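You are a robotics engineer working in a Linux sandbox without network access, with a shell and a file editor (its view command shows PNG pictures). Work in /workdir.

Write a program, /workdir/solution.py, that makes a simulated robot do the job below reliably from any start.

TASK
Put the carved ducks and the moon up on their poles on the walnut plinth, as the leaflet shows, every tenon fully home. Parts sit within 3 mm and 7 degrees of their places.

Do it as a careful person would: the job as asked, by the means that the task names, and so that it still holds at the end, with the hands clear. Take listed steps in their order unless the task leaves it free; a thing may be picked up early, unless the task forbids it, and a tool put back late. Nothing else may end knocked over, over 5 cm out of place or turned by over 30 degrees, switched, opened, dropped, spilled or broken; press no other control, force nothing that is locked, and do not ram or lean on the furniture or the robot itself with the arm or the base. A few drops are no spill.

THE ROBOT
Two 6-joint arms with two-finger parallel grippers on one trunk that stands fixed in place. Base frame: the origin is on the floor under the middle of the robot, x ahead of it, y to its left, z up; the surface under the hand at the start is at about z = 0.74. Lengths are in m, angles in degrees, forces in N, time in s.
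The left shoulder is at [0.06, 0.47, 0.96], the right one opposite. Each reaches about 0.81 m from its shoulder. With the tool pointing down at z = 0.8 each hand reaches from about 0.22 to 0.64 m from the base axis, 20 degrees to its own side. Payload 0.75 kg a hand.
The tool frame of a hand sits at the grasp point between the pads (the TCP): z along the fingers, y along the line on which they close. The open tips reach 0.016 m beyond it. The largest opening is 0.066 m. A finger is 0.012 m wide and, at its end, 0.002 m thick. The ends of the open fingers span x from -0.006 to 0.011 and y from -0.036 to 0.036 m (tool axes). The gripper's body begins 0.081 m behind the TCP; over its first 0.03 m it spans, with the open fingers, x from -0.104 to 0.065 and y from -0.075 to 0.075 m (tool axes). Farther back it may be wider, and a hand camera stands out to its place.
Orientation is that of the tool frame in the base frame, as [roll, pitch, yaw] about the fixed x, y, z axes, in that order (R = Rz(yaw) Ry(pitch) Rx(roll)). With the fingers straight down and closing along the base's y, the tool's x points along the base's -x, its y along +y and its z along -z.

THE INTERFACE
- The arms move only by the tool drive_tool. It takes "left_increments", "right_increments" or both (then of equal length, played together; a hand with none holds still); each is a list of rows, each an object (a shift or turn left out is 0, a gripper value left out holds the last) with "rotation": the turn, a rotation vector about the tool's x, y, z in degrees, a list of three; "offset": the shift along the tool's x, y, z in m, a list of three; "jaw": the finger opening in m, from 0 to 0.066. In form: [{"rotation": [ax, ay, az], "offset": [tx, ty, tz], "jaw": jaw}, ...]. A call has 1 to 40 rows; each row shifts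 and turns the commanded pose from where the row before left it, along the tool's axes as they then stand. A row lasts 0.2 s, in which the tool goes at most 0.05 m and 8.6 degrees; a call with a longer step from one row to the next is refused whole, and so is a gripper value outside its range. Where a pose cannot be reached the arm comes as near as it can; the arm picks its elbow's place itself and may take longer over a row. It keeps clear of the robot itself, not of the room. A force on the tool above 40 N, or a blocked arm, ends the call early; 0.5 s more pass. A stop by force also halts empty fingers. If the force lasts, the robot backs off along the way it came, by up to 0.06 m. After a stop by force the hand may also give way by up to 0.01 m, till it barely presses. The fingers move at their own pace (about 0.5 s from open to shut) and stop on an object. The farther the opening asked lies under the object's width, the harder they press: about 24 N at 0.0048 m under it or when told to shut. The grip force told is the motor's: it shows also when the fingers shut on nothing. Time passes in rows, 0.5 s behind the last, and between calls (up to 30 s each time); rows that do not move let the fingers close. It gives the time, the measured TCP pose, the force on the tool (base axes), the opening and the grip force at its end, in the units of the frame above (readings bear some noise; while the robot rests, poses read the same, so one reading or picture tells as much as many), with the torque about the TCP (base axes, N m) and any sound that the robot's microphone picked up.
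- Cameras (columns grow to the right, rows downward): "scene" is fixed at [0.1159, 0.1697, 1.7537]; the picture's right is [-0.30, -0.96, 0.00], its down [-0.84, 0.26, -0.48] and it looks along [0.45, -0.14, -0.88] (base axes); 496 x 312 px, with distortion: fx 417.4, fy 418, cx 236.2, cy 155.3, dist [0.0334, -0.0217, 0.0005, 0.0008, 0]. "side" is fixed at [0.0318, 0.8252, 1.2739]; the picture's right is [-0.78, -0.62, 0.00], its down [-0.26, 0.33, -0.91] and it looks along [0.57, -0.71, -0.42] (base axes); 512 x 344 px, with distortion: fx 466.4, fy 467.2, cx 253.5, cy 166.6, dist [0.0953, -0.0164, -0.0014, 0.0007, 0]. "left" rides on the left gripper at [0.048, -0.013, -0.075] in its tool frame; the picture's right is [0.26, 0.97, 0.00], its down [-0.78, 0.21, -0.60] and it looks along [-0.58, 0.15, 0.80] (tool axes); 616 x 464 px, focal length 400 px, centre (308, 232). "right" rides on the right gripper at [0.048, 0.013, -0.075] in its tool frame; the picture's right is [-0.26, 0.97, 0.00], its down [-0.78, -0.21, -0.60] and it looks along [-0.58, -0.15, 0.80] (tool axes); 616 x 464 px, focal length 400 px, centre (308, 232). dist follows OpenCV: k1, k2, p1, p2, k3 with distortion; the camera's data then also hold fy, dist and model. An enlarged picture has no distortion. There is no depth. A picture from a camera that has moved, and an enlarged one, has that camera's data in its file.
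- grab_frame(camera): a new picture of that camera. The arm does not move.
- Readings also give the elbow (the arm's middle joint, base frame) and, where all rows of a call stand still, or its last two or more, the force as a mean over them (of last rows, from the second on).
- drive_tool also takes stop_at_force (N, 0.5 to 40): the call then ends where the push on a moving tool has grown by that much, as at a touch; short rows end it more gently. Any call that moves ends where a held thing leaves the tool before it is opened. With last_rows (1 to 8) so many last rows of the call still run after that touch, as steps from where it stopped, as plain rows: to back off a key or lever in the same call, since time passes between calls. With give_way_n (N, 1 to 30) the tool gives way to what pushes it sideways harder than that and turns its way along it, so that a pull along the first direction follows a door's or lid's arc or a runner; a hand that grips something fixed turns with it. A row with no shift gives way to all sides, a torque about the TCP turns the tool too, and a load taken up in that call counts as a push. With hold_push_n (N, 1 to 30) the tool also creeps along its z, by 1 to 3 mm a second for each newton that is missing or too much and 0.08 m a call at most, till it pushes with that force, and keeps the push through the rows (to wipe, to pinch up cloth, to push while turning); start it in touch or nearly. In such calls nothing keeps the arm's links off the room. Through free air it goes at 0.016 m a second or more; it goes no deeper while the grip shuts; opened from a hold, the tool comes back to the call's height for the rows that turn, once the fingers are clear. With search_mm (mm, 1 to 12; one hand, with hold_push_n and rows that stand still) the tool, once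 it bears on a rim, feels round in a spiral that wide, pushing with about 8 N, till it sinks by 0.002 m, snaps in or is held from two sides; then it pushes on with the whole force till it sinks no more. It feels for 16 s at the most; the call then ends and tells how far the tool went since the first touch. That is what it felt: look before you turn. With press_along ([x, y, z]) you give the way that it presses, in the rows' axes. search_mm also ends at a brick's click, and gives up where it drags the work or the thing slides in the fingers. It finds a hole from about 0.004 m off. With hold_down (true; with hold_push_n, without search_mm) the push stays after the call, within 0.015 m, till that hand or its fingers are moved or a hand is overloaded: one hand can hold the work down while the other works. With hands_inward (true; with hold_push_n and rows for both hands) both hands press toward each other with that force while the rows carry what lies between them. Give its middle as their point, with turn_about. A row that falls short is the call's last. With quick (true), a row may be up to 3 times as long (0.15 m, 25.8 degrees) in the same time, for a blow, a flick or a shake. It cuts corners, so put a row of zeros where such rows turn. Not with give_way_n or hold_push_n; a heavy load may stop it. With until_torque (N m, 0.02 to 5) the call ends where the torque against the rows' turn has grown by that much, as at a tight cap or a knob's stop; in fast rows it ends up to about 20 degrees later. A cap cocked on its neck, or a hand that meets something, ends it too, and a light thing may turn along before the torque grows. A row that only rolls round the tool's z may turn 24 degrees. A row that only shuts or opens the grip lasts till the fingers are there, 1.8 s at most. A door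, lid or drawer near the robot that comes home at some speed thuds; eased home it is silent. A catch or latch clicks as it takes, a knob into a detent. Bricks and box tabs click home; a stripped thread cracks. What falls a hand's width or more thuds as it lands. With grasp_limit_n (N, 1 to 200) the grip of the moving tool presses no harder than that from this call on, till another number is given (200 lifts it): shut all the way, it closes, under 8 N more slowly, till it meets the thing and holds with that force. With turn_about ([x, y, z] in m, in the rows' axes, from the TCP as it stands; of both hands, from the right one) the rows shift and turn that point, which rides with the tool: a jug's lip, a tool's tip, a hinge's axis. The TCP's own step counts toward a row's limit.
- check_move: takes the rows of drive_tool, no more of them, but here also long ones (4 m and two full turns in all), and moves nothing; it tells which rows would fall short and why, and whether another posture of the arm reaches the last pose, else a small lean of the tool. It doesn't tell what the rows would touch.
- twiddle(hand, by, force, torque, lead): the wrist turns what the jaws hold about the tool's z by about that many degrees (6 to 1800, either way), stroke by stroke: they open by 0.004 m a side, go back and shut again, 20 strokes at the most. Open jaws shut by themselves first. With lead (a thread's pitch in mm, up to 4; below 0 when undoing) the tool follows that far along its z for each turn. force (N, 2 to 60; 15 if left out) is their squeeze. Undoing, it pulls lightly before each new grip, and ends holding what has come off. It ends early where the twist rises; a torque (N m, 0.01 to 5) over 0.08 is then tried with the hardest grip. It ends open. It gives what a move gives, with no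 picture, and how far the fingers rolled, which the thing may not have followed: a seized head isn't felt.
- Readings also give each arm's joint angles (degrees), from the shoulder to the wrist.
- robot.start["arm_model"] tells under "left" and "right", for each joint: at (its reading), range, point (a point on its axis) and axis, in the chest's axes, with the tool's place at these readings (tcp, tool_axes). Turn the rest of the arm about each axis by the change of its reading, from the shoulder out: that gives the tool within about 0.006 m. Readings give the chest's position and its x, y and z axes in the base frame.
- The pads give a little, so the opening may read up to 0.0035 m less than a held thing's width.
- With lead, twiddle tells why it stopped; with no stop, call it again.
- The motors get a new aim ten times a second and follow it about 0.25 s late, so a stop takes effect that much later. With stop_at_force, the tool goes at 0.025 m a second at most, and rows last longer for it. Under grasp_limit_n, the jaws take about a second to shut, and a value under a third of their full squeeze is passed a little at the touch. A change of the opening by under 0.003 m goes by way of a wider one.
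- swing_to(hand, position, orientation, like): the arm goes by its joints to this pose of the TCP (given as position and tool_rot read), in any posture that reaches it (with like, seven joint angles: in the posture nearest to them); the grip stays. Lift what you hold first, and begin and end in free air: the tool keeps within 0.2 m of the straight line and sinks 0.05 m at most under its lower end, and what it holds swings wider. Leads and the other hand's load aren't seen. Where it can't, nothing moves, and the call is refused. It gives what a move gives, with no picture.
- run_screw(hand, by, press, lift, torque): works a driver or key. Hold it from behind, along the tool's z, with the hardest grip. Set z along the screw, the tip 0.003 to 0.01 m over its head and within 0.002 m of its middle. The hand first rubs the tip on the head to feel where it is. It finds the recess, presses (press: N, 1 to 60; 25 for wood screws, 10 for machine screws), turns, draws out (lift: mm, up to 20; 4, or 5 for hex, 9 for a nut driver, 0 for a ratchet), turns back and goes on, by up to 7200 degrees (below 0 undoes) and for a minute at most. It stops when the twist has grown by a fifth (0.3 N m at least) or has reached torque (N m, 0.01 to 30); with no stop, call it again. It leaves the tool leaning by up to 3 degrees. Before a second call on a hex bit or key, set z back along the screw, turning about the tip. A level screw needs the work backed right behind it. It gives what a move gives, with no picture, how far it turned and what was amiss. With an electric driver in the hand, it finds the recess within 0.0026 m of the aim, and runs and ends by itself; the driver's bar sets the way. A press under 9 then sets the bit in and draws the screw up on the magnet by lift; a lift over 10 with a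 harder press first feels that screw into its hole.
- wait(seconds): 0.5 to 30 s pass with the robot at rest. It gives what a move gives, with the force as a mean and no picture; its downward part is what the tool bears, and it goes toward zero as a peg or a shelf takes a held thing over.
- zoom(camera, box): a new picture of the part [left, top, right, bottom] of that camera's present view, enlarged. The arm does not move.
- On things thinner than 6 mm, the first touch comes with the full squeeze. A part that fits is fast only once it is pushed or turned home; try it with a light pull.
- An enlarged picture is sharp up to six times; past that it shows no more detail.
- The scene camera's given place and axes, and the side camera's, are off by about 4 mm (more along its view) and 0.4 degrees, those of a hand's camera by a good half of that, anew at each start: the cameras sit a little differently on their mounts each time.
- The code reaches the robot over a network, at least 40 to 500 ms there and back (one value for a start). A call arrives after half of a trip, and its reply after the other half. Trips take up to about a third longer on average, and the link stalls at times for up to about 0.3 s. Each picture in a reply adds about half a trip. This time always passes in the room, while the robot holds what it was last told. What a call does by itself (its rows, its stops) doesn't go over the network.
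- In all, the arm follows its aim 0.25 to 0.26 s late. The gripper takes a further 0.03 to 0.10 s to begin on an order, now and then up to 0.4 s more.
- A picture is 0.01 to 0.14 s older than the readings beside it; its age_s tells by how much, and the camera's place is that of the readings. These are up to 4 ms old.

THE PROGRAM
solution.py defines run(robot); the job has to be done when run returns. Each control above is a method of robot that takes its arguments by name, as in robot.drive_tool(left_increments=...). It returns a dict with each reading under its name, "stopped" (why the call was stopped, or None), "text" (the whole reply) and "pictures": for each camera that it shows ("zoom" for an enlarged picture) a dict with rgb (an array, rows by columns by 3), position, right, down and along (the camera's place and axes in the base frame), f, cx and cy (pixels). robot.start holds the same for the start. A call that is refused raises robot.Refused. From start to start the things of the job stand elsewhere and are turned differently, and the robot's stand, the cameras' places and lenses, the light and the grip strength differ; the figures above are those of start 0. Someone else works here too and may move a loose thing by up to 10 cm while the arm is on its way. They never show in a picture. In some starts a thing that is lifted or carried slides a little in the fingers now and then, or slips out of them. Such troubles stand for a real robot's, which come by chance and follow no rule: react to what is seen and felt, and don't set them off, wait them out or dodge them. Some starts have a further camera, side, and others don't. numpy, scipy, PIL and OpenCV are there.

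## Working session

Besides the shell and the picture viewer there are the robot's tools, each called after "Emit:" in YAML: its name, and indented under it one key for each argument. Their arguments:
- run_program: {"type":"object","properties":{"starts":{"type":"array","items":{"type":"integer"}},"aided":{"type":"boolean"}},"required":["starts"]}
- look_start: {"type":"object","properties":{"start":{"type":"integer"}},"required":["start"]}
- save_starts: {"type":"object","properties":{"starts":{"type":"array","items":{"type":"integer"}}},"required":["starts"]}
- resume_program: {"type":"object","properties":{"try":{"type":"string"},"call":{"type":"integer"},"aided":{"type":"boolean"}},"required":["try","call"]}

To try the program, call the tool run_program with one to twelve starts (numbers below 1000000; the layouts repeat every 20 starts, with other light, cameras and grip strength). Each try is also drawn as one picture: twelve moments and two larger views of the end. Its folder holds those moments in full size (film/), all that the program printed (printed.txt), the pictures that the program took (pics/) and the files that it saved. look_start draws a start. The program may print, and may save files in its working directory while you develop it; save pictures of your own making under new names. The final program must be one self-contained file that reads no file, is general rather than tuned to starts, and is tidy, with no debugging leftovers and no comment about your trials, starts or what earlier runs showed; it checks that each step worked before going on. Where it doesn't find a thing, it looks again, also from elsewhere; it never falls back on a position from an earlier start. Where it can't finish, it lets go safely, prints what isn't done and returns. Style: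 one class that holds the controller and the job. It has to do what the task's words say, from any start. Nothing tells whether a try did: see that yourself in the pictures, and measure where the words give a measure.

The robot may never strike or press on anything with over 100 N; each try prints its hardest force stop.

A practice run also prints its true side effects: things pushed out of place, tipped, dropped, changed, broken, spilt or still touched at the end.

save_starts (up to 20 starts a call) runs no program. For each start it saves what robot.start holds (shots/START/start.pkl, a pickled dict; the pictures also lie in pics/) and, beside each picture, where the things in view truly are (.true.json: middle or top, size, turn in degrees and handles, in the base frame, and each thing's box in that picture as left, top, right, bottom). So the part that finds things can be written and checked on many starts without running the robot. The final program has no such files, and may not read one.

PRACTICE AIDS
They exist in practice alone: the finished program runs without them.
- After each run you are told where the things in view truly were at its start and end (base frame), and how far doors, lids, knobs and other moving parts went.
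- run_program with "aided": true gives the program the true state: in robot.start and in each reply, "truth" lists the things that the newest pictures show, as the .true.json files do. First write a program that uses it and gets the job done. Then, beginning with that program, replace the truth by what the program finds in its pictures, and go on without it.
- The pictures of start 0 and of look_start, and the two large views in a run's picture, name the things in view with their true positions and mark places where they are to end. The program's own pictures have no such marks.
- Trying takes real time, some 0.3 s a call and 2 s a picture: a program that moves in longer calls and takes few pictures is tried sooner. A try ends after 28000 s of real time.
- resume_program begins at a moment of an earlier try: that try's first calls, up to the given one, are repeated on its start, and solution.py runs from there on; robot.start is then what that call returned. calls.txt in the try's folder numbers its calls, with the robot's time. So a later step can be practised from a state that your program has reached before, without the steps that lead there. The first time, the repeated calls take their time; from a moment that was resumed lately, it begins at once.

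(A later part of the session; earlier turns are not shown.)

```bash
cd /workdir; cat src/e_route.py src/h_job.py
```

```text
    # ------------------------------------------------------------ choosing grips

    def fits(self, name, hold):
        """Whether the fingers can come to a grip and shut there without the part being in their way."""
        if hold.fits is None:
            part, width = [(self.kinds[name].form, pose())], round(hold.width / MM)
            opened = [(finger_shape(width + SPARE / MM), backed(hold.pose, back)) for back in (0, 0.015, 0.03)]
            palm = [(knuckle_shape(width), hold.pose), (self.wrists['left'], hold.pose)]
            hold.fits = (gap_between([(finger_shape(width), hold.pose)], part, MM) > -1.5 * MM
                         and gap_between(opened, part, 3 * MM) > 2.5 * MM and gap_between(palm, part, 0.01) > 5 * MM)
        return hold.fits

    def strain(self, hand, tool, like, lift):
        """The cost of reaching a pose from a posture, of backing off from it and of lifting from it."""
        ease = np.inf
        for station in (shifted(tool, UP * lift), backed(tool), tool):
            joints = self.solve(hand, station)
            ease = -1 if joints is None else min(ease, ease_of(joints))
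            if ease < 0:
                return np.inf
        return 3 * np.exp(-ease / 7) + 0.15 * np.abs(joints - like).max()

    def crowding(self, hand, tool, width, obstacles, lift):
        """The cost of what stands near the open hand at a pose, backed off and lifted."""
        room = 0.024
        for station in (tool, backed(tool), shifted(tool, UP * lift)):
            fingers, *rest = self.limbs(hand, self.solve(hand, station), width + SPARE)
            room = min(2 * gap_between([fingers], obstacles, room / 2), gap_between(rest, obstacles, room))
            if room < 2.5 * MM:
                return np.inf
        return 4 * np.exp(-room / (6 * MM))

    def choices(self, name, places, holds, obstacles, most=4, like=None, lift=LIFT):
        """The best ways to hold a part at any of some places, so many for each hand, point and side of it."""
        reachable = []
        for where, (hand, hold) in product(places, holds):
            tool = where @ hold.pose
            if tool[2, 2] < 0.3 and np.linalg.norm(backed(tool, HAND_LENGTH)[:3, 3] - shoulder_of(hand)) < 0.62:
                cost = (hold.cost + self.strain(hand, tool, self.angles[hand] if like is None else like, lift)
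                        + np.linalg.norm(tool[:3, 3] - where[:3, 3]) / 0.2 + self.whim * self.chance.random())
                reachable.append(Record(cost=cost, hand=hand, hold=hold, where=where, tool=tool))
        found = {}
        for way in cheapest(reachable):
            rivals = found.setdefault((way.hand, way.hold.point, *np.round(way.hold.pose[:3, 2] * 0.99)), [])
            if (len(rivals) < most or way.cost < rivals[-1].cost - 0.2) and self.fits(name, way.hold):
                way.joints = self.solve(way.hand, way.tool)
                way.cost += self.crowding(way.hand, way.tool, way.hold.width, obstacles, lift)
                rivals[:] = cheapest(rivals + [way])[:most]
        return cheapest(sum(found.values(), []))

    def onward_cost(self, way, shift, obstacles):
        """The cost of going on level from a way of holding a thing."""
        tool = shifted(way.tool, shift)
        cost = self.strain(way.hand, tool, way.joints, LOW_LIFT)
        return cost if cost == np.inf else cost + self.crowding(way.hand, tool, way.hold.width, obstacles, LOW_LIFT)

    def meeting(self, giver, taker, obstacles):
        """The cost and the part's pose for passing it from hand to hand."""
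        def gripper(way, spare, back):
            tool, width = backed(way.hold.pose, back), round((way.hold.width + spare) / MM)
            return [(finger_shape(width), tool), (knuckle_shape(width), tool), (self.wrists[way.hand], tool)]

        pads = [carry(way.hold.pose, PAD) for way in (giver, taker)]
        if giver.hand == taker.hand or np.linalg.norm(pads[0] - pads[1]) < 0.011:
            return np.inf, None
        room = 0.012
        for one, other, back in ((giver, taker, 0), (taker, giver, 0), (giver, taker, 0.02), (taker, giver, 0.02)):
            room = gap_between(gripper(one, 0, 0), gripper(other, SPARE, back), room)
            if room < 2.5 * MM:
                return np.inf, None
        left, right = (way.hold.pose[:3, 2] for way in sorted((giver, taker), key=lambda way: way.hand))
        level = Rotation.align_vectors([[0, 1, 0]], [right - left])[0].as_matrix()
        places = [pose(turn(UP * yaw * DEG) @ turn([0, pitch * DEG, 0]) @ level, [x, 0, TABLE_HEIGHT + 0.15])
                  for x, yaw, pitch in product((0.3, 0.36), (-20, 0, 20), range(0, 360, 30))]
        best, ways = (np.inf, None), (giver, taker)
        costs = [sum(self.strain(way.hand, where @ way.hold.pose, way.joints, 0) for way in ways)
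                 + 4 * np.exp(-room / (3 * MM)) for where in places]
        for index in np.argsort(costs)[:6]:
            if costs[index] < best[0] - 0.2:
                cost = costs[index] + sum(self.crowding(way.hand, places[index] @ way.hold.pose, way.hold.width,
                                                        obstacles, 0) for way in ways)
                best = min(best, (cost, places[index]), key=lambda option: option[0])
        return best

    def grip_on(self, name):
        """The grip in which a part is held now."""
        hand = self.holder(name)
        return Record(pose=inverse(self.place(name)) @ self.place(hand), width=self.opening(hand) + MM,
                      point=None, cost=0, fits=True)

    def lift_for(self, name):
        return LOW_LIFT if self.frames[name].parent == 'table' else LIFT

    def first_grips(self, name, holds):
        """The ways to pick a part up.

        Till it is carried off, a stray one gets more leeway toward table and cloths.
        There the fingers come down steeply, so as not to pinch a fold.
        """
        lift = self.lift_for(name)
        where = shifted(self.place(name), UP * MM * (lift < LIFT))
        for self.leeway in (0, 0.02, 0.04, 0.07, 0.1, 0.13, 0.16):
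            starts = self.choices(name, [where], holds, self.obstacles(but=name), 8, lift=lift)
            for start in starts:
                start.cost += 300 * self.leeway * (1 + start.tool[2, 2])
            if starts:
                return cheapest(starts)
        self.leeway = 0
        return []

    def route(self, name):
        """How to hold a part first, and where it goes then: to its seat, or to a meeting with the other hand."""
        kind, holder, (support, seat) = self.kinds[name], self.holder(name), SEATS[name]
        holds = list(product(HANDS, kind.grips))
        starts = ([Record(cost=0, hand=holder, hold=self.grip_on(name), joints=self.angles[holder])] if holder
                  else self.first_grips(name, holds))
        if not starts:
            return None
        obstacles, seats = self.obstacles(but=name), [self.place(support) @ seat @ twin for twin in kind.twins]
        best = Record(cost=np.inf)
        for start in starts:
            if start.cost < best.cost:
                for end in self.choices(name, seats, [(start.hand, start.hold)], obstacles, 1, start.joints):
                    if start.cost + end.cost < best.cost:
                        best = Record(cost=start.cost + end.cost, start=start, taker=None, where=end.where)
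        if best.cost < 6:
            return best
        ends = self.choices(name, seats[:1], holds, obstacles)
        for start, end in sorted(product(starts, ends), key=lambda pair: pair[0].cost + pair[1].cost):
            if start.cost + end.cost + 4 < best.cost:
                cost, where = self.meeting(start, end, obstacles)
                if start.cost + end.cost + cost + 3 < best.cost:
                    best = Record(cost=start.cost + end.cost + cost + 3, start=start, taker=end, where=where)
        if best.cost < np.inf:
            return best
        if not ends:
            raise Setback(f'no grip brings the {name} to its seat')
        return self.roundabout(name, starts[0], ends, holds, obstacles)

    def roundabout(self, name, start, ends, holds, obstacles):
        """A passing to the other hand after which, if may be, one more leads to the seat."""
        best = Record(cost=np.inf)
        for index in self.chance.permutation(len(holds))[:500]:
            between = Record(hand=holds[index][0], hold=holds[index][1], joints=self.angles[holds[index][0]])
            if between.hand != start.hand and best.cost > 4 and self.fits(name, between.hold):
                cost, where = self.meeting(start, between, obstacles)
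                cost += between.hold.cost
                if cost < best.cost:
                    cost += min(8, *(end.cost + self.meeting(between, end, obstacles)[0] for end in ends[:10:2]))
                    if cost < best.cost:
                        best = Record(cost=cost, start=start, taker=between, where=where)
        if best.cost == np.inf:
            raise Setback(f'the {name} cannot be passed on')
        return best

    # ------------------------------------------------------------ the job

    def withdraw(self, hand):
        """Brings a hand clear of everything and parks it."""
        name = self.held(hand)
        with suppress(Setback):
            if name in BASES:
                self.stand(name, 3, 3)
                self.let_go(hand)
            elif name and gap_between([(self.frames[name].form, self.place(name))], self.obstacles(hand)) < 0.005:
                self.glide(hand, shifted(self.place(hand), UP * LIFT))
        for way in (self.place(hand)[:3, 2] * -BACK_OFF, UP * 0.06, UP * 0.06):
            with suppress(Setback):
                return self.park(hand)
            with suppress(Setback):
                self.glide(hand, shifted(self.place(hand), way))

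    def recover(self, name, afresh):
        """After a setback, frees the hands and finds out anew where a thing is, and all that it needs."""
        for hand in sorted(HANDS, key=lambda hand: self.held(hand) is not None):
            self.withdraw(hand)
        hand = self.holder(name)
        if hand and (afresh or self.missing([name], [hand])):
            self.lay_aside(name)
        for base in BASES:
            self.confirm(base)
        if name in SEATS:
            self.confirm(SEATS[name][0])
            self.confirm(name)

    def confirm(self, name):
        """Finds anew a thing that no hand holds; if it has left its seat, also what it stood on."""
        was_seated = self.is_seated(name)
        if not self.holder(name) and not self.find(name):
            print(f'The {name} was not found.')
        if was_seated and not self.is_seated(name):
            self.confirm(SEATS[name][0])

    def persist(self, step, name=None, tries=7):
        """Does a step; after a setback it finds the named thing anew and tries again, a little differently."""
        for tried in range(tries):
            self.whim = min(tried, 3) * 0.5
            try:
                if tried and name:
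                    self.recover(name, tried % 3 == 0)
                return step()
            except self.troubles as setback:
                print(f'Setback: {setback}.')
        raise Setback(f'all tries with the {name or "survey"} failed')

    def undone(self):
        return [name for name in SEATS if not self.is_seated(name) or self.base_of(name) != 'plinth']

    def review(self):
        """Looks the finished work over from the front; a part on top that is in place vouches for those below."""
        middle = carry(self.place('plinth'), UP * 0.11)
        tops = [name for name in SEATS if all(support != name for support, _ in SEATS.values())]
        self.withdraw('right')
        self.watch('left', middle, list(SEATS), 25, 0.35)
        doubtful = self.missing(tops, ['left', *self.fixed], middle, 0.17)
        self.withdraw('left')
        for name in doubtful:
            self.confirm(name)
        for name in filter(self.is_seated, tops):
            off, centre = inverse(self.home_of(name)) @ self.place(name), self.frames[name].form.centre
            if np.linalg.norm(carry(off, centre) - centre) > 3 * MM or np.linalg.norm(turn_of(off)) > 7 * DEG:
                self.attach(name, 'table')

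    def return_board(self):
        self.slide_board(self.place('board')[:3, 3] - 0.9 * self.board_drawn)

    def assemble(self):
        """Puts the parts up in the leaflet's order, and again those that the review finds amiss."""
        for _ in range(3):
            for name in self.undone():
                self.persist(partial(self.install, name), name)
            with suppress(Setback):
                self.persist(self.return_board, 'board', 3)
            self.persist(self.review, 'plinth', 2)
            if not self.undone():
                break

    def clear_hands(self):
        for hand in HANDS:
            with suppress(*self.troubles):
                self.withdraw(hand)
                if self.held(hand):
                    self.lay_aside(self.held(hand))

    def work(self):
        """Does the job; however that ends, it lets go, puts the board back and tells what is not done."""
        try:
            self.persist(self.survey, tries=3)
            self.assemble()
        except Setback as setback:
            print(f'Stopping: {setback}.')
            self.clear_hands()
            with suppress(*self.troubles):
                self.return_board()
        self.clear_hands()
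        print(f'Not done: {", ".join(self.undone())}.' if self.undone() else 'All parts are home.')
        if np.linalg.norm(self.board_drawn) > 0.04:
            print('Not done: the board is not back in its place.')


def run(robot):
    DuckJob(robot).work()
```

```bash
cd /workdir; sed -n 1,151p src/a_geometry.py
```

```text
"""Puts the carved ducks and the moon up on their poles on the walnut plinth.

Edge models of all things are fitted to the camera pictures.  One Kalman filter joins these fits
and so follows the things, the cameras, the arms' joint errors and each part's seat in the fingers.
"""
from contextlib import suppress
from functools import lru_cache, partial
from itertools import islice, permutations, product
from types import SimpleNamespace as Record

import cv2
import numpy as np
from numpy.lib.stride_tricks import sliding_window_view
from scipy.optimize import linear_sum_assignment
from scipy.spatial import ConvexHull
from scipy.spatial.transform import Rotation

MM = 0.001
DEG = np.pi / 180
UP = np.array([0.0, 0.0, 1.0])
TABLE_HEIGHT = 0.74


# ---------------------------------------------------------------- rigid motions

def turn(vector):
    return cv2.Rodrigues(np.asarray(vector, float))[0]


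def turn_of(matrix):
    return Rotation.from_matrix(matrix[:3, :3]).as_rotvec()


def pose(rotation=None, position=(0, 0, 0)):
    matrix = np.eye(4)
    if rotation is not None:
        matrix[:3, :3] = rotation
    matrix[:3, 3] = position
    return matrix


def spot(x=0, y=0, z=0, yaw=0):
    """An upright pose, given in millimetres and degrees."""
    return pose(turn(UP * yaw * DEG), np.array([x, y, z]) * MM)


def inverse(matrix):
    return pose(matrix[:3, :3].T, -matrix[:3, :3].T @ matrix[:3, 3])


def carry(matrix, points):
    return np.asarray(points) @ matrix[:3, :3].T + matrix[:3, 3]


def nudge(twist):
    return pose(turn(twist[3:]), twist[:3])


def twist_of(matrix):
    return np.r_[matrix[:3, 3], turn_of(matrix)]


def shifted(matrix, offset):
    return pose(matrix[:3, :3], matrix[:3, 3] + offset)


def adjoint(matrix):
    rotation, result = matrix[:3, :3], np.zeros((6, 6))
    result[:3, :3] = result[3:, 3:] = rotation
    result[:3, 3:] = np.cross(matrix[:3, 3], rotation.T).T
    return result


def spread(millimetres, degrees):
    """The covariance of a pose; each argument is one deviation or one for each axis."""
    return np.diag(np.r_[np.ones(3) * millimetres * MM, np.ones(3) * degrees * DEG] ** 2)


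def unit(vectors):
    return vectors / (np.linalg.norm(vectors, axis=-1, keepdims=True) + 1e-12)


def line(start, end, step=0.02, swing=5 * DEG):
    """The poses along the straight way from start (left out) to end."""
    shift, rotation = end[:3, 3] - start[:3, 3], turn_of(inverse(start) @ end)
    count = int(np.ceil(max(np.linalg.norm(shift) / step, np.linalg.norm(rotation) / swing, 1e-6)))
    return [pose(start[:3, :3] @ turn(rotation * share), start[:3, 3] + shift * share)
            for share in np.arange(1, count + 1) / count]


def attitude(heading, tilt, lean=0, roll=0):
    """Fingers tilted from straight down toward a heading, with the camera on their underside."""
    return (turn(UP * heading * DEG) @ turn([0, np.pi - tilt * DEG, 0])
            @ turn([lean * DEG, 0, 0]) @ turn(UP * roll * DEG))


# ---------------------------------------------------------------- the arms

HANDS = {'left': -1, 'right': 1}
OTHER = {'left': 'right', 'right': 'left'}
UPPER_ARM, ELBOW_BEND, FOREARM, HAND_LENGTH = np.hypot(0.3, 0.06), np.arctan2(0.06, 0.3), 0.3, 0.2
JOINT_RANGE = np.array([[-175, 175], [-104, 70], [2, 178], [-175, 175], [-105, 126], [-175, 175]]) * DEG
OPEN = 0.066


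def shoulder_of(hand):
    return np.array([0.06, -0.47 * HANDS[hand], 0.96])


def arm_links(hand, joints):
    """The poses of upper arm, forearm and tool, and the joints' axes as twists."""
    side, pitch = HANDS[hand], np.array([0.0, 1.0, 0.0])
    waist = turn(UP * side * joints[0])
    upper = pose(waist @ turn(pitch * (joints[1] + ELBOW_BEND)), shoulder_of(hand))
    fore = pose(waist @ turn(pitch * (joints[1] + joints[2])) @ turn(UP * side * joints[3]),
                carry(upper, UP * UPPER_ARM))
    wrist = carry(fore, UP * FOREARM)
    rotation = fore[:3, :3] @ turn(pitch * joints[4]) @ turn(UP * side * joints[5])
    axes = np.array([UP * side, waist[:, 1], waist[:, 1], fore[:3, 2] * side, fore[:3, 1], rotation[:, 2] * side])
    points = np.array([upper[:3, 3], upper[:3, 3], fore[:3, 3], wrist, wrist, wrist])
    return Record(upper=upper, fore=fore, tool=pose(rotation, wrist + rotation[:, 2] * HAND_LENGTH),
                  axes=np.c_[np.cross(points, axes), axes].T)


def posture(hand, tool):
    """The joint angles that bring the hand to this pose with the wrist bent the usual way, or None."""
    side, wrist = HANDS[hand], carry(tool, -UP * HAND_LENGTH) - shoulder_of(hand)
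    cosine = (wrist @ wrist - UPPER_ARM ** 2 - FOREARM ** 2) / (2 * UPPER_ARM * FOREARM)
    if abs(cosine) >= 1:
        return None
    heading, bend = np.arctan2(wrist[1], wrist[0]), np.arccos(cosine)
    rise = (np.arctan2(np.hypot(wrist[0], wrist[1]), wrist[2])
            - np.arctan2(FOREARM * np.sin(bend), UPPER_ARM + FOREARM * cosine))
    rest = (turn(UP * heading) @ turn([0, rise + bend, 0])).T @ tool[:3, :3]
    joints = np.array([side * heading, rise - ELBOW_BEND, bend + ELBOW_BEND, side * np.arctan2(rest[1, 2], rest[0, 2]),
                       np.arccos(np.clip(rest[2, 2], -1, 1)), side * np.arctan2(rest[2, 1], -rest[2, 0])])
    return joints if np.all((joints > JOINT_RANGE[:, 0]) & (joints < JOINT_RANGE[:, 1])) else None


def ease_of(joints):
    """About in degrees, how far an arm is from being stretched out, from its stops and from a straight wrist."""
    stops = np.minimum(joints - JOINT_RANGE[:, 0], JOINT_RANGE[:, 1] - joints) / DEG
    return min(*(stops - [8, 2, 8, 8, 8, 8]) * [1, 2, 1, 1, 1, 1], (joints[2] - ELBOW_BEND) / DEG - 14,
               joints[4] / DEG - 14)


def camera_pose(picture):
    left, _, right = np.linalg.svd(np.c_[picture['right'], picture['down'], picture['along']])
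    return pose(left @ right, picture['position'])
```

```bash
cd /workdir; ls runs | tail -15; cat t69.py; cat t70.py | head -60; cat sand.py
```

```text
033_start73
033_start74
033_start76
034_start102
034_start103
034_start104
034_start105
034_start106
034_start107
034_start108
034_start109
034_start110
034_start111
034_start112
034_start113
"sandbox with random joint offsets: least elbow bend per part, hand-overs, in-view waits"
from sand import *
import sys
class S2(Sand):
    cur='survey'
    def __init__(s,st):
        super().__init__(st%20,False); s.b={}; s.takes={}; s.blind=[]; g=s.g=np.random.default_rng(st)
        for h in HANDS: s.state[s.frames[h+' offsets'].at]=g.normal(0,1,6)*[.5,.7,1,2,2,2]*DEG
    def follow(s,h,stations,**k):
        b=min((q[2]-ELBOW_BEND)/DEG for q in stations); key=s.cur+('/w' if getattr(s,'w',0) else '')+'/'+h[0]; s.b[key]=min(s.b.get(key,99),b)
        return super().follow(h,stations,**k)
    def watch(s,*a,**k):
        s.w=1; r=super().watch(*a,**k); s.w=0; return r
    def install(s,n): s.cur=n; super().install(n); s.cur='end'
    def take(s,n,h,g):
        s.takes[n]=s.takes.get(n,0)+1; super().take(n,h,g)
        f=s.frames[n]; P=pose(None,PAD); f.base=P@nudge(s.g.normal(0,1,6)*[MM,0,MM,.5*DEG,2*DEG,1*DEG])@inverse(P)@f.base
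    def see(s,names,cameras,*a,**k):
        if len(names)==1 and len(cameras)==1 and not s.edges_of(s.lenses[cameras[0]],names,s.state,10): s.blind.append(names[0])
        super().see(names,cameras,*a,**k)
if __name__=='__main__':
  for st in sys.argv[1:]:
    j=S2(int(st)); j.work(); print(st,' '.join(f'{k}:{v:.0f}' for k,v in j.b.items() if v<23),'|',{n:c for n,c in j.takes.items() if c>2},j.blind,flush=True)
import pickle,glob,numpy as np
from core import *
R=[]
for f in glob.glob('runs/0[123]*/data.pkl'):
    fh=open(f,'rb')
    while True:
        try: d=pickle.load(fh)
        except Exception: break
        if isinstance(d,dict) and 'q' in d and 'F' in d: R.append(((d['q'][2]-ELBOW_BEND)/DEG,np.linalg.norm(d['F'])))
R=np.array(R); print(len(R))
for a,b in zip((0,12,14,16,18,20,23,26,30,40,60),(12,14,16,18,20,23,26,30,40,60,180)):
    m=R[(R[:,0]>=a)&(R[:,0]<b),1]
    if len(m): print(a,b,len(m),np.percentile(m,[50,90,100]).round(1))
"offline sandbox: an ideal robot with the true layout"
import pickle,time
from core import *
import shapes as SH
from views import truth_of
np.set_printoptions(precision=2,suppress=True,linewidth=200)
class Refused(Exception): pass
class Sand(DuckJob):
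    def __init__(s,st,survey=True):
        super().__init__(Record(wait=lambda **k:0,Refused=Refused,start=pickle.load(open(f'/workdir/shots/{st}/start.pkl','rb')))); s.G=SH.groups(truth_of(st))
        if survey: s.survey()
    def find(s,name):
        if name in BASES and s.middle(name)[2]>2: s.reset(name,'table',inverse(s.place('table'))@s.G[name],spread(0,0))
        return True
    def deal(s,names,parent,slots,costs,cov):
        order=(4,0,2,1,3,5) if parent=='rack' else (0,3,2,1) if 'body' in names[0] else (3,2,1,0)
        super().deal(names,parent,slots,-np.eye(len(names))[list(order)],cov)
    def weigh(s,name,parent,base,cov): s.reset(name,parent,base,cov); return 0
    def tone_of(s,v,n): return np.zeros(3)
    def picture(s,camera,*a,**k): return s.lenses[camera]
    def measure(s,view,names): return {n:.9 for n in names}
    def look(s,cameras,*a,**k): s.views=[s.lenses[c] for c in cameras]; return {n:.9 for n in s.things()}
    def orient_moon(s): pass
    def follow(s,hand,stations,**k): s.angles[hand]=stations[-1]; s.aim[hand]=stations[-1]+SAG; return s.drive(hand,stations,**k)
    def drive(s,hand,stations,jaw=None,**k):
        if jaw is not None: s.reply[hand+'_grip_width']=jaw or s.opening(hand)-SPARE-MM
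        return True
```

```bash
cd /workdir; cmp solution.py tmp/solution_034.py && echo same; ls runs/034_start105 | head; cat runs/034_start105/printed.txt | head -20; grep -n -i "stop" runs/034_start105/calls.txt | head -10 | cut -c1-400; nproc
```

```text
same
calls.txt
film
film.png
pics
printed.txt
solution.py
Setback: the right arm was stopped on its way.
Setback: the right arm was stopped on its way.
Setback: the right arm was stopped on its way.
All parts are home.
2
```

```bash
cd /workdir; sed -n 1,140p src/d_filter.py
```

```text
JOINT_PLAY = np.array([0.3, 0.4, 0.5, 0.7, 0.7, 0.7]) * DEG
FRICTION = np.array([0.3, 0.7, 0.35, 0.2, 0.15, 0.05]) * DEG
SAG = np.array([0, -0.3, -0.15, 0, 0, 0]) * DEG
SEEN, FAIR, SURE, CLEAR, PLAIN = 0.45, 0.52, 0.64, 0.72, 0.8
AWAY = 9.0


class DuckJob:
    """The controller and the job."""

    def __init__(self, robot):
        self.robot = robot
        self.reply = robot.start
        self.troubles = (Setback, robot.Refused, ValueError)
        self.frames = {}
        self.state, self.cov = np.zeros(0), np.zeros((0, 0))
        self.chance, self.whim, self.leeway = np.random.default_rng(0), 0, 0
        self.lenses = {camera: view_of(camera, picture) for camera, picture in robot.start['pictures'].items()}
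        self.fixed = ['scene']
        self.wrists = {hand: wrist_shape(hand) for hand in HANDS}
        self.link = shape([box((-38, 38), (-42, 42), (-30, 320))], step=20)
        self.slab = shape([box((-400, 900), (-900, 900), (-50, 0))], step=300)
        self.trunk = trunk_shape()
        self.fences, self.views, self.mistakes, self.slots, self.tones = [], [], [], {}, {}
        self.board_drawn, self.strays = np.zeros(3), set()
        self.kinds = {name: pole_kind(length) for name, length in POLE_LENGTHS.items()}
        self.kinds |= {'moon': moon_kind(), 'board': board_kind()}
        for piece, kind in (('body', body_kind()), ('head', head_kind())):
            self.kinds |= {f'{wood} {piece}': kind for wood in WOODS}
        self.angles = {hand: self.joints(hand) for hand in HANDS}
        self.aim = {hand: self.angles[hand] + SAG for hand in HANDS}
        self.add('table', None, pose(None, UP * TABLE_HEIGHT), spread([0, 0, 2], 0))
        for camera, picture in robot.start['pictures'].items():
            if camera in HANDS:
                self.add(f'{camera} offsets', None, pose(), np.eye(6) * (2.3 * DEG) ** 2)
                self.add(f'{camera} play', None, pose(), np.diag(JOINT_PLAY ** 2))
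                self.add(camera, None, pose(), spread(0, 0))
                self.add(f'{camera} camera', camera, inverse(self.reading(camera)) @ camera_pose(picture),
                         spread([1.4, 1.4, 3], 0.25))
            else:
                self.add(f'{camera} camera', None, camera_pose(picture), spread([3, 3, 6], 0.35))
        for name in (*BASES, *SEATS):
            form = BASES[name]() if name in BASES else self.kinds[name].form
            self.add(name, 'table', spot(z=AWAY / MM), spread(0, 0), form)

    # ------------------------------------------------------------ the filter: a tree of uncertain frames

    def add(self, name, parent, base, cov, form=None):
        size = len(self.state)
        self.frames[name] = Record(parent=parent, base=base, form=form, at=slice(size, size + 6))
        self.state, self.cov = np.r_[self.state, np.zeros(6)], np.pad(self.cov, (0, 6))
        self.cov[size:, size:] = cov

    def reset(self, name, parent, base, cov):
        """Forgets what was known about where a thing is."""
        frame = self.frames[name]
        frame.parent, frame.base = parent, base
        self.state[frame.at], self.cov[frame.at], self.cov[:, frame.at] = 0, 0, 0
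        self.cov[frame.at, frame.at] = cov

    def loosen(self, name, millimetres, degrees, about=None):
        """Adds doubt along the thing's own axes, or along those of another pose."""
        at = self.frames[name].at
        into = np.eye(6) if about is None else adjoint(inverse(self.place(name)) @ about)
        self.cov[at, at] += into @ spread(millimetres, degrees) @ into.T

    def attach(self, name, parent):
        """From now on the thing goes with this parent."""
        frame, change = self.frames[name], np.eye(len(self.state))
        change[frame.at] = self.rates_between(name, parent, self.state)
        frame.base, frame.parent = inverse(self.place(parent)) @ self.place(name), parent
        self.state[frame.at], self.cov = 0, change @ self.cov @ change.T

    def reading(self, hand):
        rotation = Rotation.from_euler('xyz', self.reply[f'{hand}_tool_rot'], degrees=True)
        return pose(rotation.as_matrix(), self.reply[f'{hand}_position'])

    def joints(self, hand):
        """The joint readings, made finer by the reading of the tool's pose."""
        rough = np.delete(self.reply[f'{hand}_joint angles'], 2) * DEG
        links = arm_links(hand, rough)
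        rates = adjoint(inverse(links.tool)) @ links.axes
        trust = np.r_[[1 / (0.05 * MM)] * 3, [1 / (0.03 * DEG)] * 3]
        miss = twist_of(inverse(links.tool) @ self.reading(hand))
        return rough + np.linalg.lstsq(np.r_[rates * trust[:, None], np.eye(6) / (0.05 * DEG)],
                                       np.r_[miss * trust, np.zeros(6)], rcond=None)[0]

    def joint_error(self, hand, state):
        return state[self.frames[f'{hand} offsets'].at] + state[self.frames[f'{hand} play'].at]

    def arm(self, hand, state):
        return arm_links(hand, self.angles[hand] + self.joint_error(hand, state))

    def place(self, name, state=None):
        """The pose of a frame in the base frame."""
        if name is None:
            return pose()
        state, frame = self.state if state is None else state, self.frames[name]
        below = self.arm(name, state).tool if name in HANDS else self.place(frame.parent, state)
        return below @ frame.base @ nudge(state[frame.at])

    def rates(self, name, state):
        """The twist of a frame, in the base frame, for each change of the state."""
        if name is None:
            return np.zeros((6, len(state)))
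        rates = self.rates(self.frames[name].parent, state)
        if name in HANDS:
            rates[:, self.frames[f'{name} offsets'].at] = self.arm(name, state).axes
            rates[:, self.frames[f'{name} play'].at] = self.arm(name, state).axes
        rates[:, self.frames[name].at] = adjoint(self.place(name, state))
        return rates

    def rates_between(self, name, other, state):
        return adjoint(inverse(self.place(name, state))) @ (self.rates(name, state) - self.rates(other, state))

    def doubt(self, name, other):
        """The covariance of a frame's pose against another, along its own axes."""
        rates = self.rates_between(name, other, self.state)
        return rates @ self.cov @ rates.T

    def take_in(self, reply):
        """Keeps the readings; the farther an arm has gone, the less is known of its play."""
        self.reply = reply
        for hand in HANDS:
            before, self.angles[hand] = self.angles[hand], self.joints(hand)
            gone = np.abs(self.angles[hand] - before)
            kept = np.exp(-(gone.sum() / (150 * DEG) + 0.1 * np.minimum(gone / DEG, 1)))
            at = self.frames[f'{hand} play'].at
            self.state[at] *= kept
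            self.cov[at] *= kept[:, None]
            self.cov[:, at] *= kept
            self.cov[at, at] += np.diag((1 - kept ** 2) * JOINT_PLAY ** 2)
        return reply

    def things(self):
        return [name for name, frame in self.frames.items() if frame.form]

    def holder(self, name):
        """The hand that carries a thing, or None."""
        return name if name is None or name in HANDS else self.holder(self.frames[name].parent)
```

```bash
cd /workdir; sed -n 140,302p src/d_filter.py
```

```text
        return name if name is None or name in HANDS else self.holder(self.frames[name].parent)

    def held(self, hand):
        return next((name for name in self.things() if self.frames[name].parent == hand), None)

    def base_of(self, name):
        """The thing on the table, or in a hand, that this one stands on."""
        parent = self.frames[name].parent
        return name if parent == 'table' or parent in HANDS else self.base_of(parent)

    def is_seated(self, name):
        return name in SEATS and self.frames[name].parent == SEATS[name][0]

    def middle(self, name):
        return carry(self.place(name), self.frames[name].form.centre)

    def opening(self, hand):
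        return self.reply[f'{hand}_grip_width']

    # ------------------------------------------------------------ seeing

    def screens(self, camera, state):
        """All that may hide an edge from a camera, as shape, pose and margin."""
        found = [(self.frames[name].form, self.place(name, state), 0) for name in self.things()]
        for hand in HANDS:
            links, width = self.arm(hand, state), round(self.opening(hand) / MM * 2) / 2
            found += [(finger_shape(width), links.tool, (0.5 if hand == camera else 1.5) * MM),
                      (knuckle_shape(width), links.tool, 1.5 * MM)]
            if hand != camera:
                found += [(self.wrists[hand], links.tool, 6 * MM), (self.link, links.fore, 0),
                          (self.link, links.upper, 0)]
        return found

    def edges_of(self, view, names, state, least=3):
        """The visible edges of some things; a hand's name stands for its fingertips."""
        camera = self.place(f'{view.camera} camera', state)
        found, places = {}, {name: self.place(name, state) for name in names}
        for name in names:
            form = finger_shape(round(self.opening(name) / MM, 1)) if name in HANDS else self.frames[name].form
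            edges = outline_of(form, inverse(camera) @ places[name], view)
            found[name] = some_of(edges, edges.rim & (edges.local[:, 2] > -0.025)) if name in HANDS else edges
        points = np.vstack([carry(places[name], found[name].lifted) for name in names])
        shown = np.ones(len(points), bool)
        for form, where, margin in [] if view.camera in names else self.screens(view.camera, state):
            back = inverse(where)
            shown[shown] = ~hidden_by(form, carry(back, camera[:3, 3]), carry(back, points[shown]), margin)
        parts = np.split(shown, np.cumsum([len(found[name].weight) for name in names]))
        found = {name: some_of(found[name], part) for name, part in zip(names, parts)}
        return {name: edges for name, edges in found.items() if edges.weight.sum() > least}

    def guesses(self, view, names, count=3):
        """States, within what the filter allows, at which the things' edges meet the picture's best."""
        camera, found = f'{view.camera} camera', self.edges_of(view, names, self.state)
        if not found:
            return []
        anchor = max(found, key=lambda name: found[name].weight.sum())
        relative = inverse(self.place(camera)) @ self.place(anchor)
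        edges = Record(**{key: np.concatenate([vars(part)[key] for part in found.values()])
                          for key in vars(found[anchor])})
        edges = some_of(edges, np.argsort(-edges.weight * self.chance.uniform(0.3, 1, len(edges.weight)))[:220])
        edges.local = carry(inverse(relative), edges.points)
        rates = self.rates_between(anchor, camera, self.state)
        cov = rates @ self.cov @ rates.T + spread(0.02, 0.02)
        moves = np.stack([pixel_rates(edges, relative, np.tile(way, (len(edges.weight), 1))) for way in np.eye(2)], 1)
        shift = moves.mean(0)
        shift_cov = shift @ cov @ shift.T
        widest = 3.5 * np.sqrt(np.linalg.eigvalsh(shift_cov)[-1])
        gain = cov @ shift.T @ np.linalg.inv(shift_cov)
        rest = cov - gain @ shift @ cov
        warp = np.sqrt(max(np.einsum('nai,ij,naj->', moves, rest, moves) / len(moves), 0))
        if widest < 3 and warp < 1:
            return [self.state]
        shrink = int(np.clip(max(widest / 30, warp / 4) + 0.5, 1, 4))
        reach = int(min(widest / shrink + 2, 50))
        cells = np.moveaxis(np.mgrid[-reach:reach + 1, -reach:reach + 1][::-1], 0, 2) * shrink
        penalty = 0.004 * np.einsum('yxi,ij,yxj->yx', cells, np.linalg.inv(shift_cov + np.eye(2)), cells)
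        draws = self.chance.multivariate_normal(np.zeros(6), rest, int(np.clip(8 * (warp / shrink) ** 2, 1, 150)),
                                                check_valid='ignore')
        draws[0] = 0
        ranked = []
        for twist in draws:
            pixels = project(view, carry(relative @ nudge(twist), edges.local))
            scores = shift_scores(view, shrink, pixels, edges.normal, edges.weight, reach) - penalty
            for _ in range(2):
                row, column = np.unravel_index(scores.argmax(), scores.shape)
                ranked.append((scores[row, column], twist + gain @ cells[row, column], pixels + cells[row, column]))
                scores[max(row - 4, 0):row + 5, max(column - 4, 0):column + 5] = -1
        ranked.sort(key=lambda entry: -entry[0])
        picked = []
        for score, twist, pixels in ranked:
            if len(picked) < count and score > 0.75 * ranked[0][0] and all(
                    np.abs(pixels - other).mean() > 2 * shrink for _, other in picked):
                picked.append((twist, pixels))
        return [self.state + self.cov @ rates.T @ np.linalg.solve(cov, twist) for twist, _ in picked]

    def refine(self, view, names, state, widths=(4, 2, 1, 0.6)):
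        """The filter's update by one picture, found by drawing the edges ever closer to its steps."""
        camera, size = f'{view.camera} camera', len(state)
        information, fit, pulled = np.zeros((size, size)), {}, np.zeros(size)
        for width in widths:
            terms, start = {}, state
            for name, edges in self.edges_of(view, names, state).items():
                relative = inverse(self.place(camera, state)) @ self.place(name, state)
                sigma = np.hypot(width, 0.15 * MM * np.median(edges.scale))
                terms[name] = (edges, sigma, np.c_[pixel_rates(edges, relative, edges.normal), edges.rim],
                               self.rates_between(name, camera, state), *steps_near(view, edges, int(3 * sigma + 3)))
            swell = dict.fromkeys(terms, 0.0)
            for _ in range(4):
                information, pull, fit = np.zeros((size, size)), np.zeros(size), {}
                for name, (edges, sigma, slopes, rates, offsets, strengths) in terms.items():
                    miss = offsets - (slopes @ np.r_[rates @ (state - start), swell[name]])[:, None]
                    likely = strengths * np.exp(-0.5 * (miss / sigma) ** 2)
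                    total = likely.sum(1)
                    matched = edges.weight * total / (total + 0.1)
                    fit[name] = Record(seen=edges.weight.sum(), share=matched.sum() / edges.weight.sum())
                    weighted = slopes.T * matched / (2 * sigma ** 2)
                    normal, right = weighted @ slopes, weighted @ ((likely * offsets).sum(1) / (total + 1e-12))
                    normal[6, 6] += 1 / (0.2 ** 2 + (0.06 * MM * np.median(edges.scale)) ** 2)
                    reduced = normal[:6, :6] - np.outer(normal[6, :6], normal[6, :6]) / normal[6, 6]
                    soften = np.linalg.inv(np.eye(6) + reduced @ spread(0.08, 0.08))
                    swell[name] = (right[6] - normal[6, :6] @ rates @ (state - start)) / normal[6, 6]
                    information += rates.T @ soften @ reduced @ rates
                    pull += rates.T @ soften @ (right[:6] - normal[6, :6] * right[6] / normal[6, 6])
                pulled = np.linalg.solve(np.eye(size) + information @ self.cov,
                                         pull + information @ (start - self.state))
                state = self.state + self.cov @ pulled
        seen = sum(part.seen for part in fit.values())
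        share = sum(part.seen * part.share for part in fit.values()) / max(seen, 1)
        return Record(state=state, information=information, fit=fit, share=share,
                      score=(share - 0.3) * seen - 0.25 * pulled @ self.cov @ pulled)

    def measure(self, view, names):
        """Updates the filter with things that move together; tells how well each one in view fits."""
        tries = [self.refine(view, names, state) for state in self.guesses(view, names)]
        if not tries:
            return {}
        best = max(tries, key=lambda result: result.score)
        good = [name for name, part in best.fit.items() if part.share > SEEN]
        if good and best.score > 0:
            final = self.refine(view, good, best.state, (0.6,))
            cov = np.linalg.solve(np.eye(len(self.state)) + self.cov @ final.information, self.cov)
            self.state, self.cov = final.state, (cov + cov.T) / 2
        return {name: part.share * (best.score > 0) for name, part in best.fit.items()}

    def study(self, view):
        """Measures all that a picture shows: first what stands, then what the hands carry."""
        shares = {}
        for holder in (None, *HANDS):
            names = [name for name in self.things() if self.holder(name) == holder]
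            shares.update(self.measure(view, names) if names else {})
        return shares

    def picture(self, camera, around=None, radius=0.1):
        """A new view, enlarged as far as a ball around a point allows."""
        lens = self.lenses[camera]
        corner, size = np.zeros(2), lens.size
        if around is not None:
            point = carry(inverse(self.place(f'{camera} camera')), around)
            size = lens.size * np.clip(2 * radius * lens.f / max(point[2], 0.03) / lens.size[1], 1 / 6, 1)
            corner = np.clip(project(lens, point) - size / 2, 0, lens.size - size)
        reply = self.robot.zoom(camera=camera, box=[int(value) for value in np.r_[corner, corner + size]])
        return view_of(camera, reply['pictures']['zoom'])
```

```bash
cd /workdir; cat src/f_search.py; wc -l runs/034_start105/calls.txt; sed -n '1,3p' runs/034_start105/calls.txt | cut -c1-300
```

```text
    # ------------------------------------------------------------ searching

    def sweep(self, view, name, places, stride):
        """The given poses, each shifted level by up to half a stride to where it fits the view, best first."""
        camera, form, ranked = self.place(f'{view.camera} camera'), self.frames[name].form, []
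        if view.camera == 'scene' and name in self.tones:
            unlike = (((view.tones - self.tones[name]) / [0.55, 0.17, 0.25]) ** 2).sum(2)
            view.maps, view.focus = {}, cv2.dilate(np.exp(-unlike / 2).astype(np.float32), np.ones((9, 9)))
        for where in places:
            relative = inverse(camera) @ where
            edges = outline_of(form, relative, view)
            edges = some_of(edges, ~hidden_by(form, inverse(relative)[:3, 3], edges.lifted, 0))
            if edges.weight.sum() < 3:
                continue
            edges = some_of(edges, slice(None, None, len(edges.weight) // 130 + 1))
            middle = edges.points.mean(0)
            shrink = int(np.clip(form.radius * view.f / middle[2] / 22, 1, 4))
            reach = min(int(0.55 * stride * view.f / middle[2] / shrink / 8 + 1) * 8, 72)
            scores = shift_scores(view, shrink, edges.pixels, edges.normal, edges.weight, reach)
            cell = np.array(np.unravel_index(scores.argmax(), scores.shape)[::-1]) - reach
            ray = camera[:3, :3] @ (middle / middle[2] + np.r_[cell * shrink / view.f, 0])
            old = carry(camera, middle)
            new = camera[:3, 3] + ray * (old[2] - camera[2, 3]) / ray[2]
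            ranked.append((scores.max() * min(len(edges.weight) / 60, 1), shifted(where, new - old)))
        view.maps, view.focus = {}, None
        return [where for _, where in sorted(ranked, key=lambda entry: -entry[0])]

    def leads_around(self, camera, name, centre, across=1):
        """Closer views of the likeliest places near a point, each with some poses in which the thing may lie there."""
        form, eye, large = self.frames[name].form, self.place(f'{camera} camera')[:3, 3], name in BASES
        stride = 0.15 if large else 0.12
        lies = ([spot(z=TABLE_HEIGHT / MM, yaw=yaw) for yaw in range(-132, -47, 6)] if large else
                [lying(form, turn(UP * yaw * DEG) @ rest)
                 for yaw, rest in product(range(0, 360, 15), self.kinds[name].rests)])
        leaning = [] if large else [lying(form, tumble) for tumble in Rotation.random(900, self.chance).as_matrix()]
        cells = [np.r_[centre[:2] + np.array(cell) * stride, 0]
                 for cell in product((-1, 0, 1), range(-across, across + 1))]
        view = self.picture(camera, np.r_[centre[:2], TABLE_HEIGHT], (across + 0.3) * stride)
        others = [other for other in self.things() if other != name and not self.holder(other)]
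        taken = [(self.middle(other), self.frames[other].form.radius * (1.2 if large else 0.3))
                 for other in others if (other in BASES) == large]
        fresh = []
        for where in self.sweep(view, name, [shifted(lie, cell) for lie, cell in product(lies, cells)], stride):
            middle = carry(where, form.centre)
            if all(np.linalg.norm(np.cross(other - middle, unit(eye - middle))) > size for other, size in taken):
                fresh.append(middle)
                taken.append((middle, 0.4 * form.radius))
        under = [] if large else [(self.frames[other].form, self.place(other)) for other in others]

        def raised(where, way):
            while under and gap_between([(form, where)], under, MM) < -0.5 * MM:
                where = shifted(where, way / way[2] * MM)
            return where

        for middle in fresh[:4]:
            view = self.picture(camera, middle, form.radius + 0.02)
            ranked = [self.sweep(view, name, [shifted(lie, middle * [1, 1, 0]) for lie in some], form.radius)[:4]
                      for some in (lies, leaning)]
            yield view, 'table', [raised(where, eye - middle) for where in sum(ranked, [])]

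    def visits(self, name, point, rise):
        """The idle hands in turn, each brought to where its camera sees a point."""
        for hand in sorted(HANDS, key=lambda hand: HANDS[hand] * point[1]):
            if not self.held(hand) and self.watch(hand, point, [name], rise, 0.3):
                self.look([hand])
                yield hand
                self.withdraw(hand)

    def leads(self, name):
        """Views with poses to try for a thing: its known places, then ever farther around, then from elsewhere."""
        frame, last = self.frames[name], self.middle(name)
        known = [(frame.parent, self.place(name))] if last[2] < AWAY / 2 else []
        known += [(parent, self.place(parent) @ base) for parent, base in (self.slots.get(name), SEATS.get(name))
                  if parent != frame.parent] if name in self.slots else []
        last = last if known else np.array([0.55, 0.1, TABLE_HEIGHT])
        for camera, (parent, where) in product(self.fixed, known):
            yield self.picture(camera, carry(where, frame.form.centre), frame.form.radius + 0.02), parent, [where]
        for hand in self.visits(name, last, 25) if self.is_seated(name) else ():
            yield self.picture(hand, last, frame.form.radius + 0.03), frame.parent, [self.place(name)]
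        tiles = [np.array(tile) for tile in product((0.38, 0.68), (-0.42, -0.1, 0.22, 0.54), [TABLE_HEIGHT])]
        yield from self.leads_around('scene', name, last, 1 if known else 3)
        for tile in sorted(tiles, key=lambda tile: np.linalg.norm(tile - last)):
            yield from self.leads_around('scene', name, tile)
        for hand in self.visits(name, last, 60):
            for parent, where in known[:1]:
                yield self.picture(hand, last, frame.form.radius + 0.03), parent, [where]
            yield from self.leads_around(hand, name, last)

    def suppose(self, name, parent, where):
        """Notes a thing at a pose, with the doubt that suits the way it stands there."""
        self.reset(name, parent, inverse(self.place(parent)) @ where, spread(0.3, 0.5))
        if name in BASES:
            self.stand(name, 8, 4)
        elif parent == 'table':
            self.loosen(name, [4, 4, 2], [8, 8, 6], pose(None, self.middle(name)))

    def is_steady(self, name):
        """Whether a thing's weight falls between the points at which it touches what is around it."""
        points = carry(self.place(name), self.frames[name].form.points)
        touching = np.any([depth_to(planes, carry(inverse(where), points)) < 4 * MM
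                           for form, where in self.obstacles(but=name) for planes in form.planes], axis=0)
        ways = np.array([turn(UP * angle * DEG)[0] for angle in range(0, 360, 30)])
        return touching.any() and ((points[touching] - points.mean(0)) @ ways.T).max(0).min() > -5 * MM

    def try_out(self, view, name, parent, where):
        """How well a thing fits a view near a pose; the filter stays as it was."""
        frame = self.frames[name]
        before = frame.parent, frame.base, self.state.copy(), self.cov.copy()
        self.suppose(name, parent, where)
        share = self.measure(view, [name]).get(name, 0)
        shown = list(self.edges_of(view, [name], self.state).values())
        share -= 0.08 * sum(other == name and np.linalg.norm(middle - self.middle(name)) < 0.008
                            and abs(axis @ self.place(name)[:3, 2]) > 0.94 for other, middle, axis in self.mistakes)
        share -= 0.2 * (share > FAIR and not self.is_steady(name))
        found = Record(parent=parent, where=self.place(name),
                       merit=sum(share * min(2 * edges.portion.sum(), 1) for edges in shown),
                       score=sum((share - FAIR) * edges.weight.sum() for edges in shown))
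        frame.parent, frame.base, self.state, self.cov = before
        return found

    def find(self, name):
        """Finds out anew where a thing is that no hand holds; tells whether it was found."""
        def surplus(found):
            """A part that seems to lie loose has to fit better than one in its slot or seat."""
            return found.merit - (CLEAR if found.parent == 'table' and name in SEATS else SURE)

        finds, was_seated = [], self.is_seated(name)
        for view, parent, places in self.leads(name):
            tries = sorted((self.try_out(view, name, parent, where) for where in places), key=lambda found: found.score)
            finds += [found for found in tries[-1:] if found.merit > FAIR]
            if finds and surplus(finds[-1]) > 0:
                break
        if finds:
            best = max(finds, key=surplus)
            self.suppose(name, best.parent, best.where)
            self.strays |= {name} if best.parent == 'table' else set()
            if view.camera in HANDS:
                self.withdraw(view.camera)
            self.missing([name], self.fixed, self.middle(name), self.frames[name].form.radius + 0.02)
            if self.is_seated(name) and not was_seated:
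                self.check_home(name)
        return bool(finds)

    def stand(self, name, millimetres, degrees):
        """Notes that a thing stands on the table, about where it was last known."""
        where = self.place(name)
        level = spot(*where[:2, 3] / MM, 0, np.arctan2(where[1, 0], where[0, 0]) / DEG)
        self.reset(name, 'table', level, spread([millimetres, millimetres, 0.2], [0.1, 0.1, degrees]))

    # ------------------------------------------------------------ the survey

    def deal(self, names, parent, slots, costs, cov):
        """Gives each part the slot that suits it."""
        for row, column in zip(*linear_sum_assignment(costs)):
            self.reset(names[row], parent, slots[column], cov)
            self.slots[names[row]] = parent, slots[column]

    def sort_rack(self):
        """Tells the poles and the moon apart by their outlines."""
        names, slots = [*POLE_LENGTHS, 'moon'], [spot(*slot, RACK_TOP) for slot in RACK_SLOTS]
        cov, costs = spread([0.4, 0.4, 0.1], [0.4, 0.4, 1]), []
        self.see(['rack'], self.fixed, carry(self.place('rack'), UP * 0.06), 0.15)
        for name in names:
            costs.append([-self.weigh(name, 'rack', slot, cov) for slot in slots])
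            self.reset(name, 'table', spot(z=AWAY / MM), cov)
        self.deal(names, 'rack', slots, costs, cov)
        self.note_tones(names)

    def sort_board(self):
        """Tells the woods of bodies and heads apart by their colours."""
        self.see(['board'], self.fixed, self.middle('board'), 0.15)
        for piece, x, z, cov in (('body', -44.8, MAT_TOP, spread([1, 1, 0.1], [0.3, 0.3, 1.5])),
                                 ('head', 50, RAIL_TOP, spread([0.4, 0.4, 0.1], [0.6, 0.6, 1.5]))):
            names, slots = [f'{wood} {piece}' for wood in WOODS], [spot(x, row, z) for row in BOARD_ROWS]
            self.deal(names, 'board', slots, -np.eye(len(names)), cov)
            self.note_tones(names)
            tones = np.array([self.tones[name] for name in names])
            costs = [((tones - tones.mean(0) - tone) ** 2).sum(1) for tone in WOODS.values()]
            self.deal(names, 'board', slots, costs, cov)
            self.note_tones(names)

    def note_tones(self, names):
        """Keeps the colours of some parts, which must nearly all show where they were dealt."""
        shares = self.study_all()
        if sum(shares[name] < SEEN for name in names) > 1:
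            raise Setback(f'the parts on the {self.base_of(names[0])} were not made out')
        self.tones |= {name: self.tone_of(self.views[0], name) for name in names}

    def survey(self):
        """Finds plinth, rack and board, and on them the parts; flatter views join once all that is known."""
        self.fixed = ['scene']
        for name in self.things():
            self.reset(name, 'table', spot(z=AWAY / MM), spread(0, 0))
        for hand in HANDS:
            self.measure(self.picture(hand), [hand])
            self.park(hand)
        for name in BASES:
            if not self.find(name):
                raise Setback(f'the {name} was not found')
        self.fences = [(form, self.place(name), give) for name, (form, give) in clutter_shapes().items()]
        self.sort_rack()
        self.sort_board()
        self.fixed = [camera for camera in self.lenses if camera not in HANDS]
        self.look(self.fixed, self.middle('plinth'), 0.22)
        for hand, name in (('left', 'rack'), ('right', 'board')):
            self.watch(hand, carry(self.place(name), UP * 0.04), [name, 'plinth'], 55, 0.3)
            self.see([name], [hand])

1239 runs/034_start105/calls.txt
1 0.9 s zoom
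2 5.0 s drive_tool
3 5.3 s zoom
```

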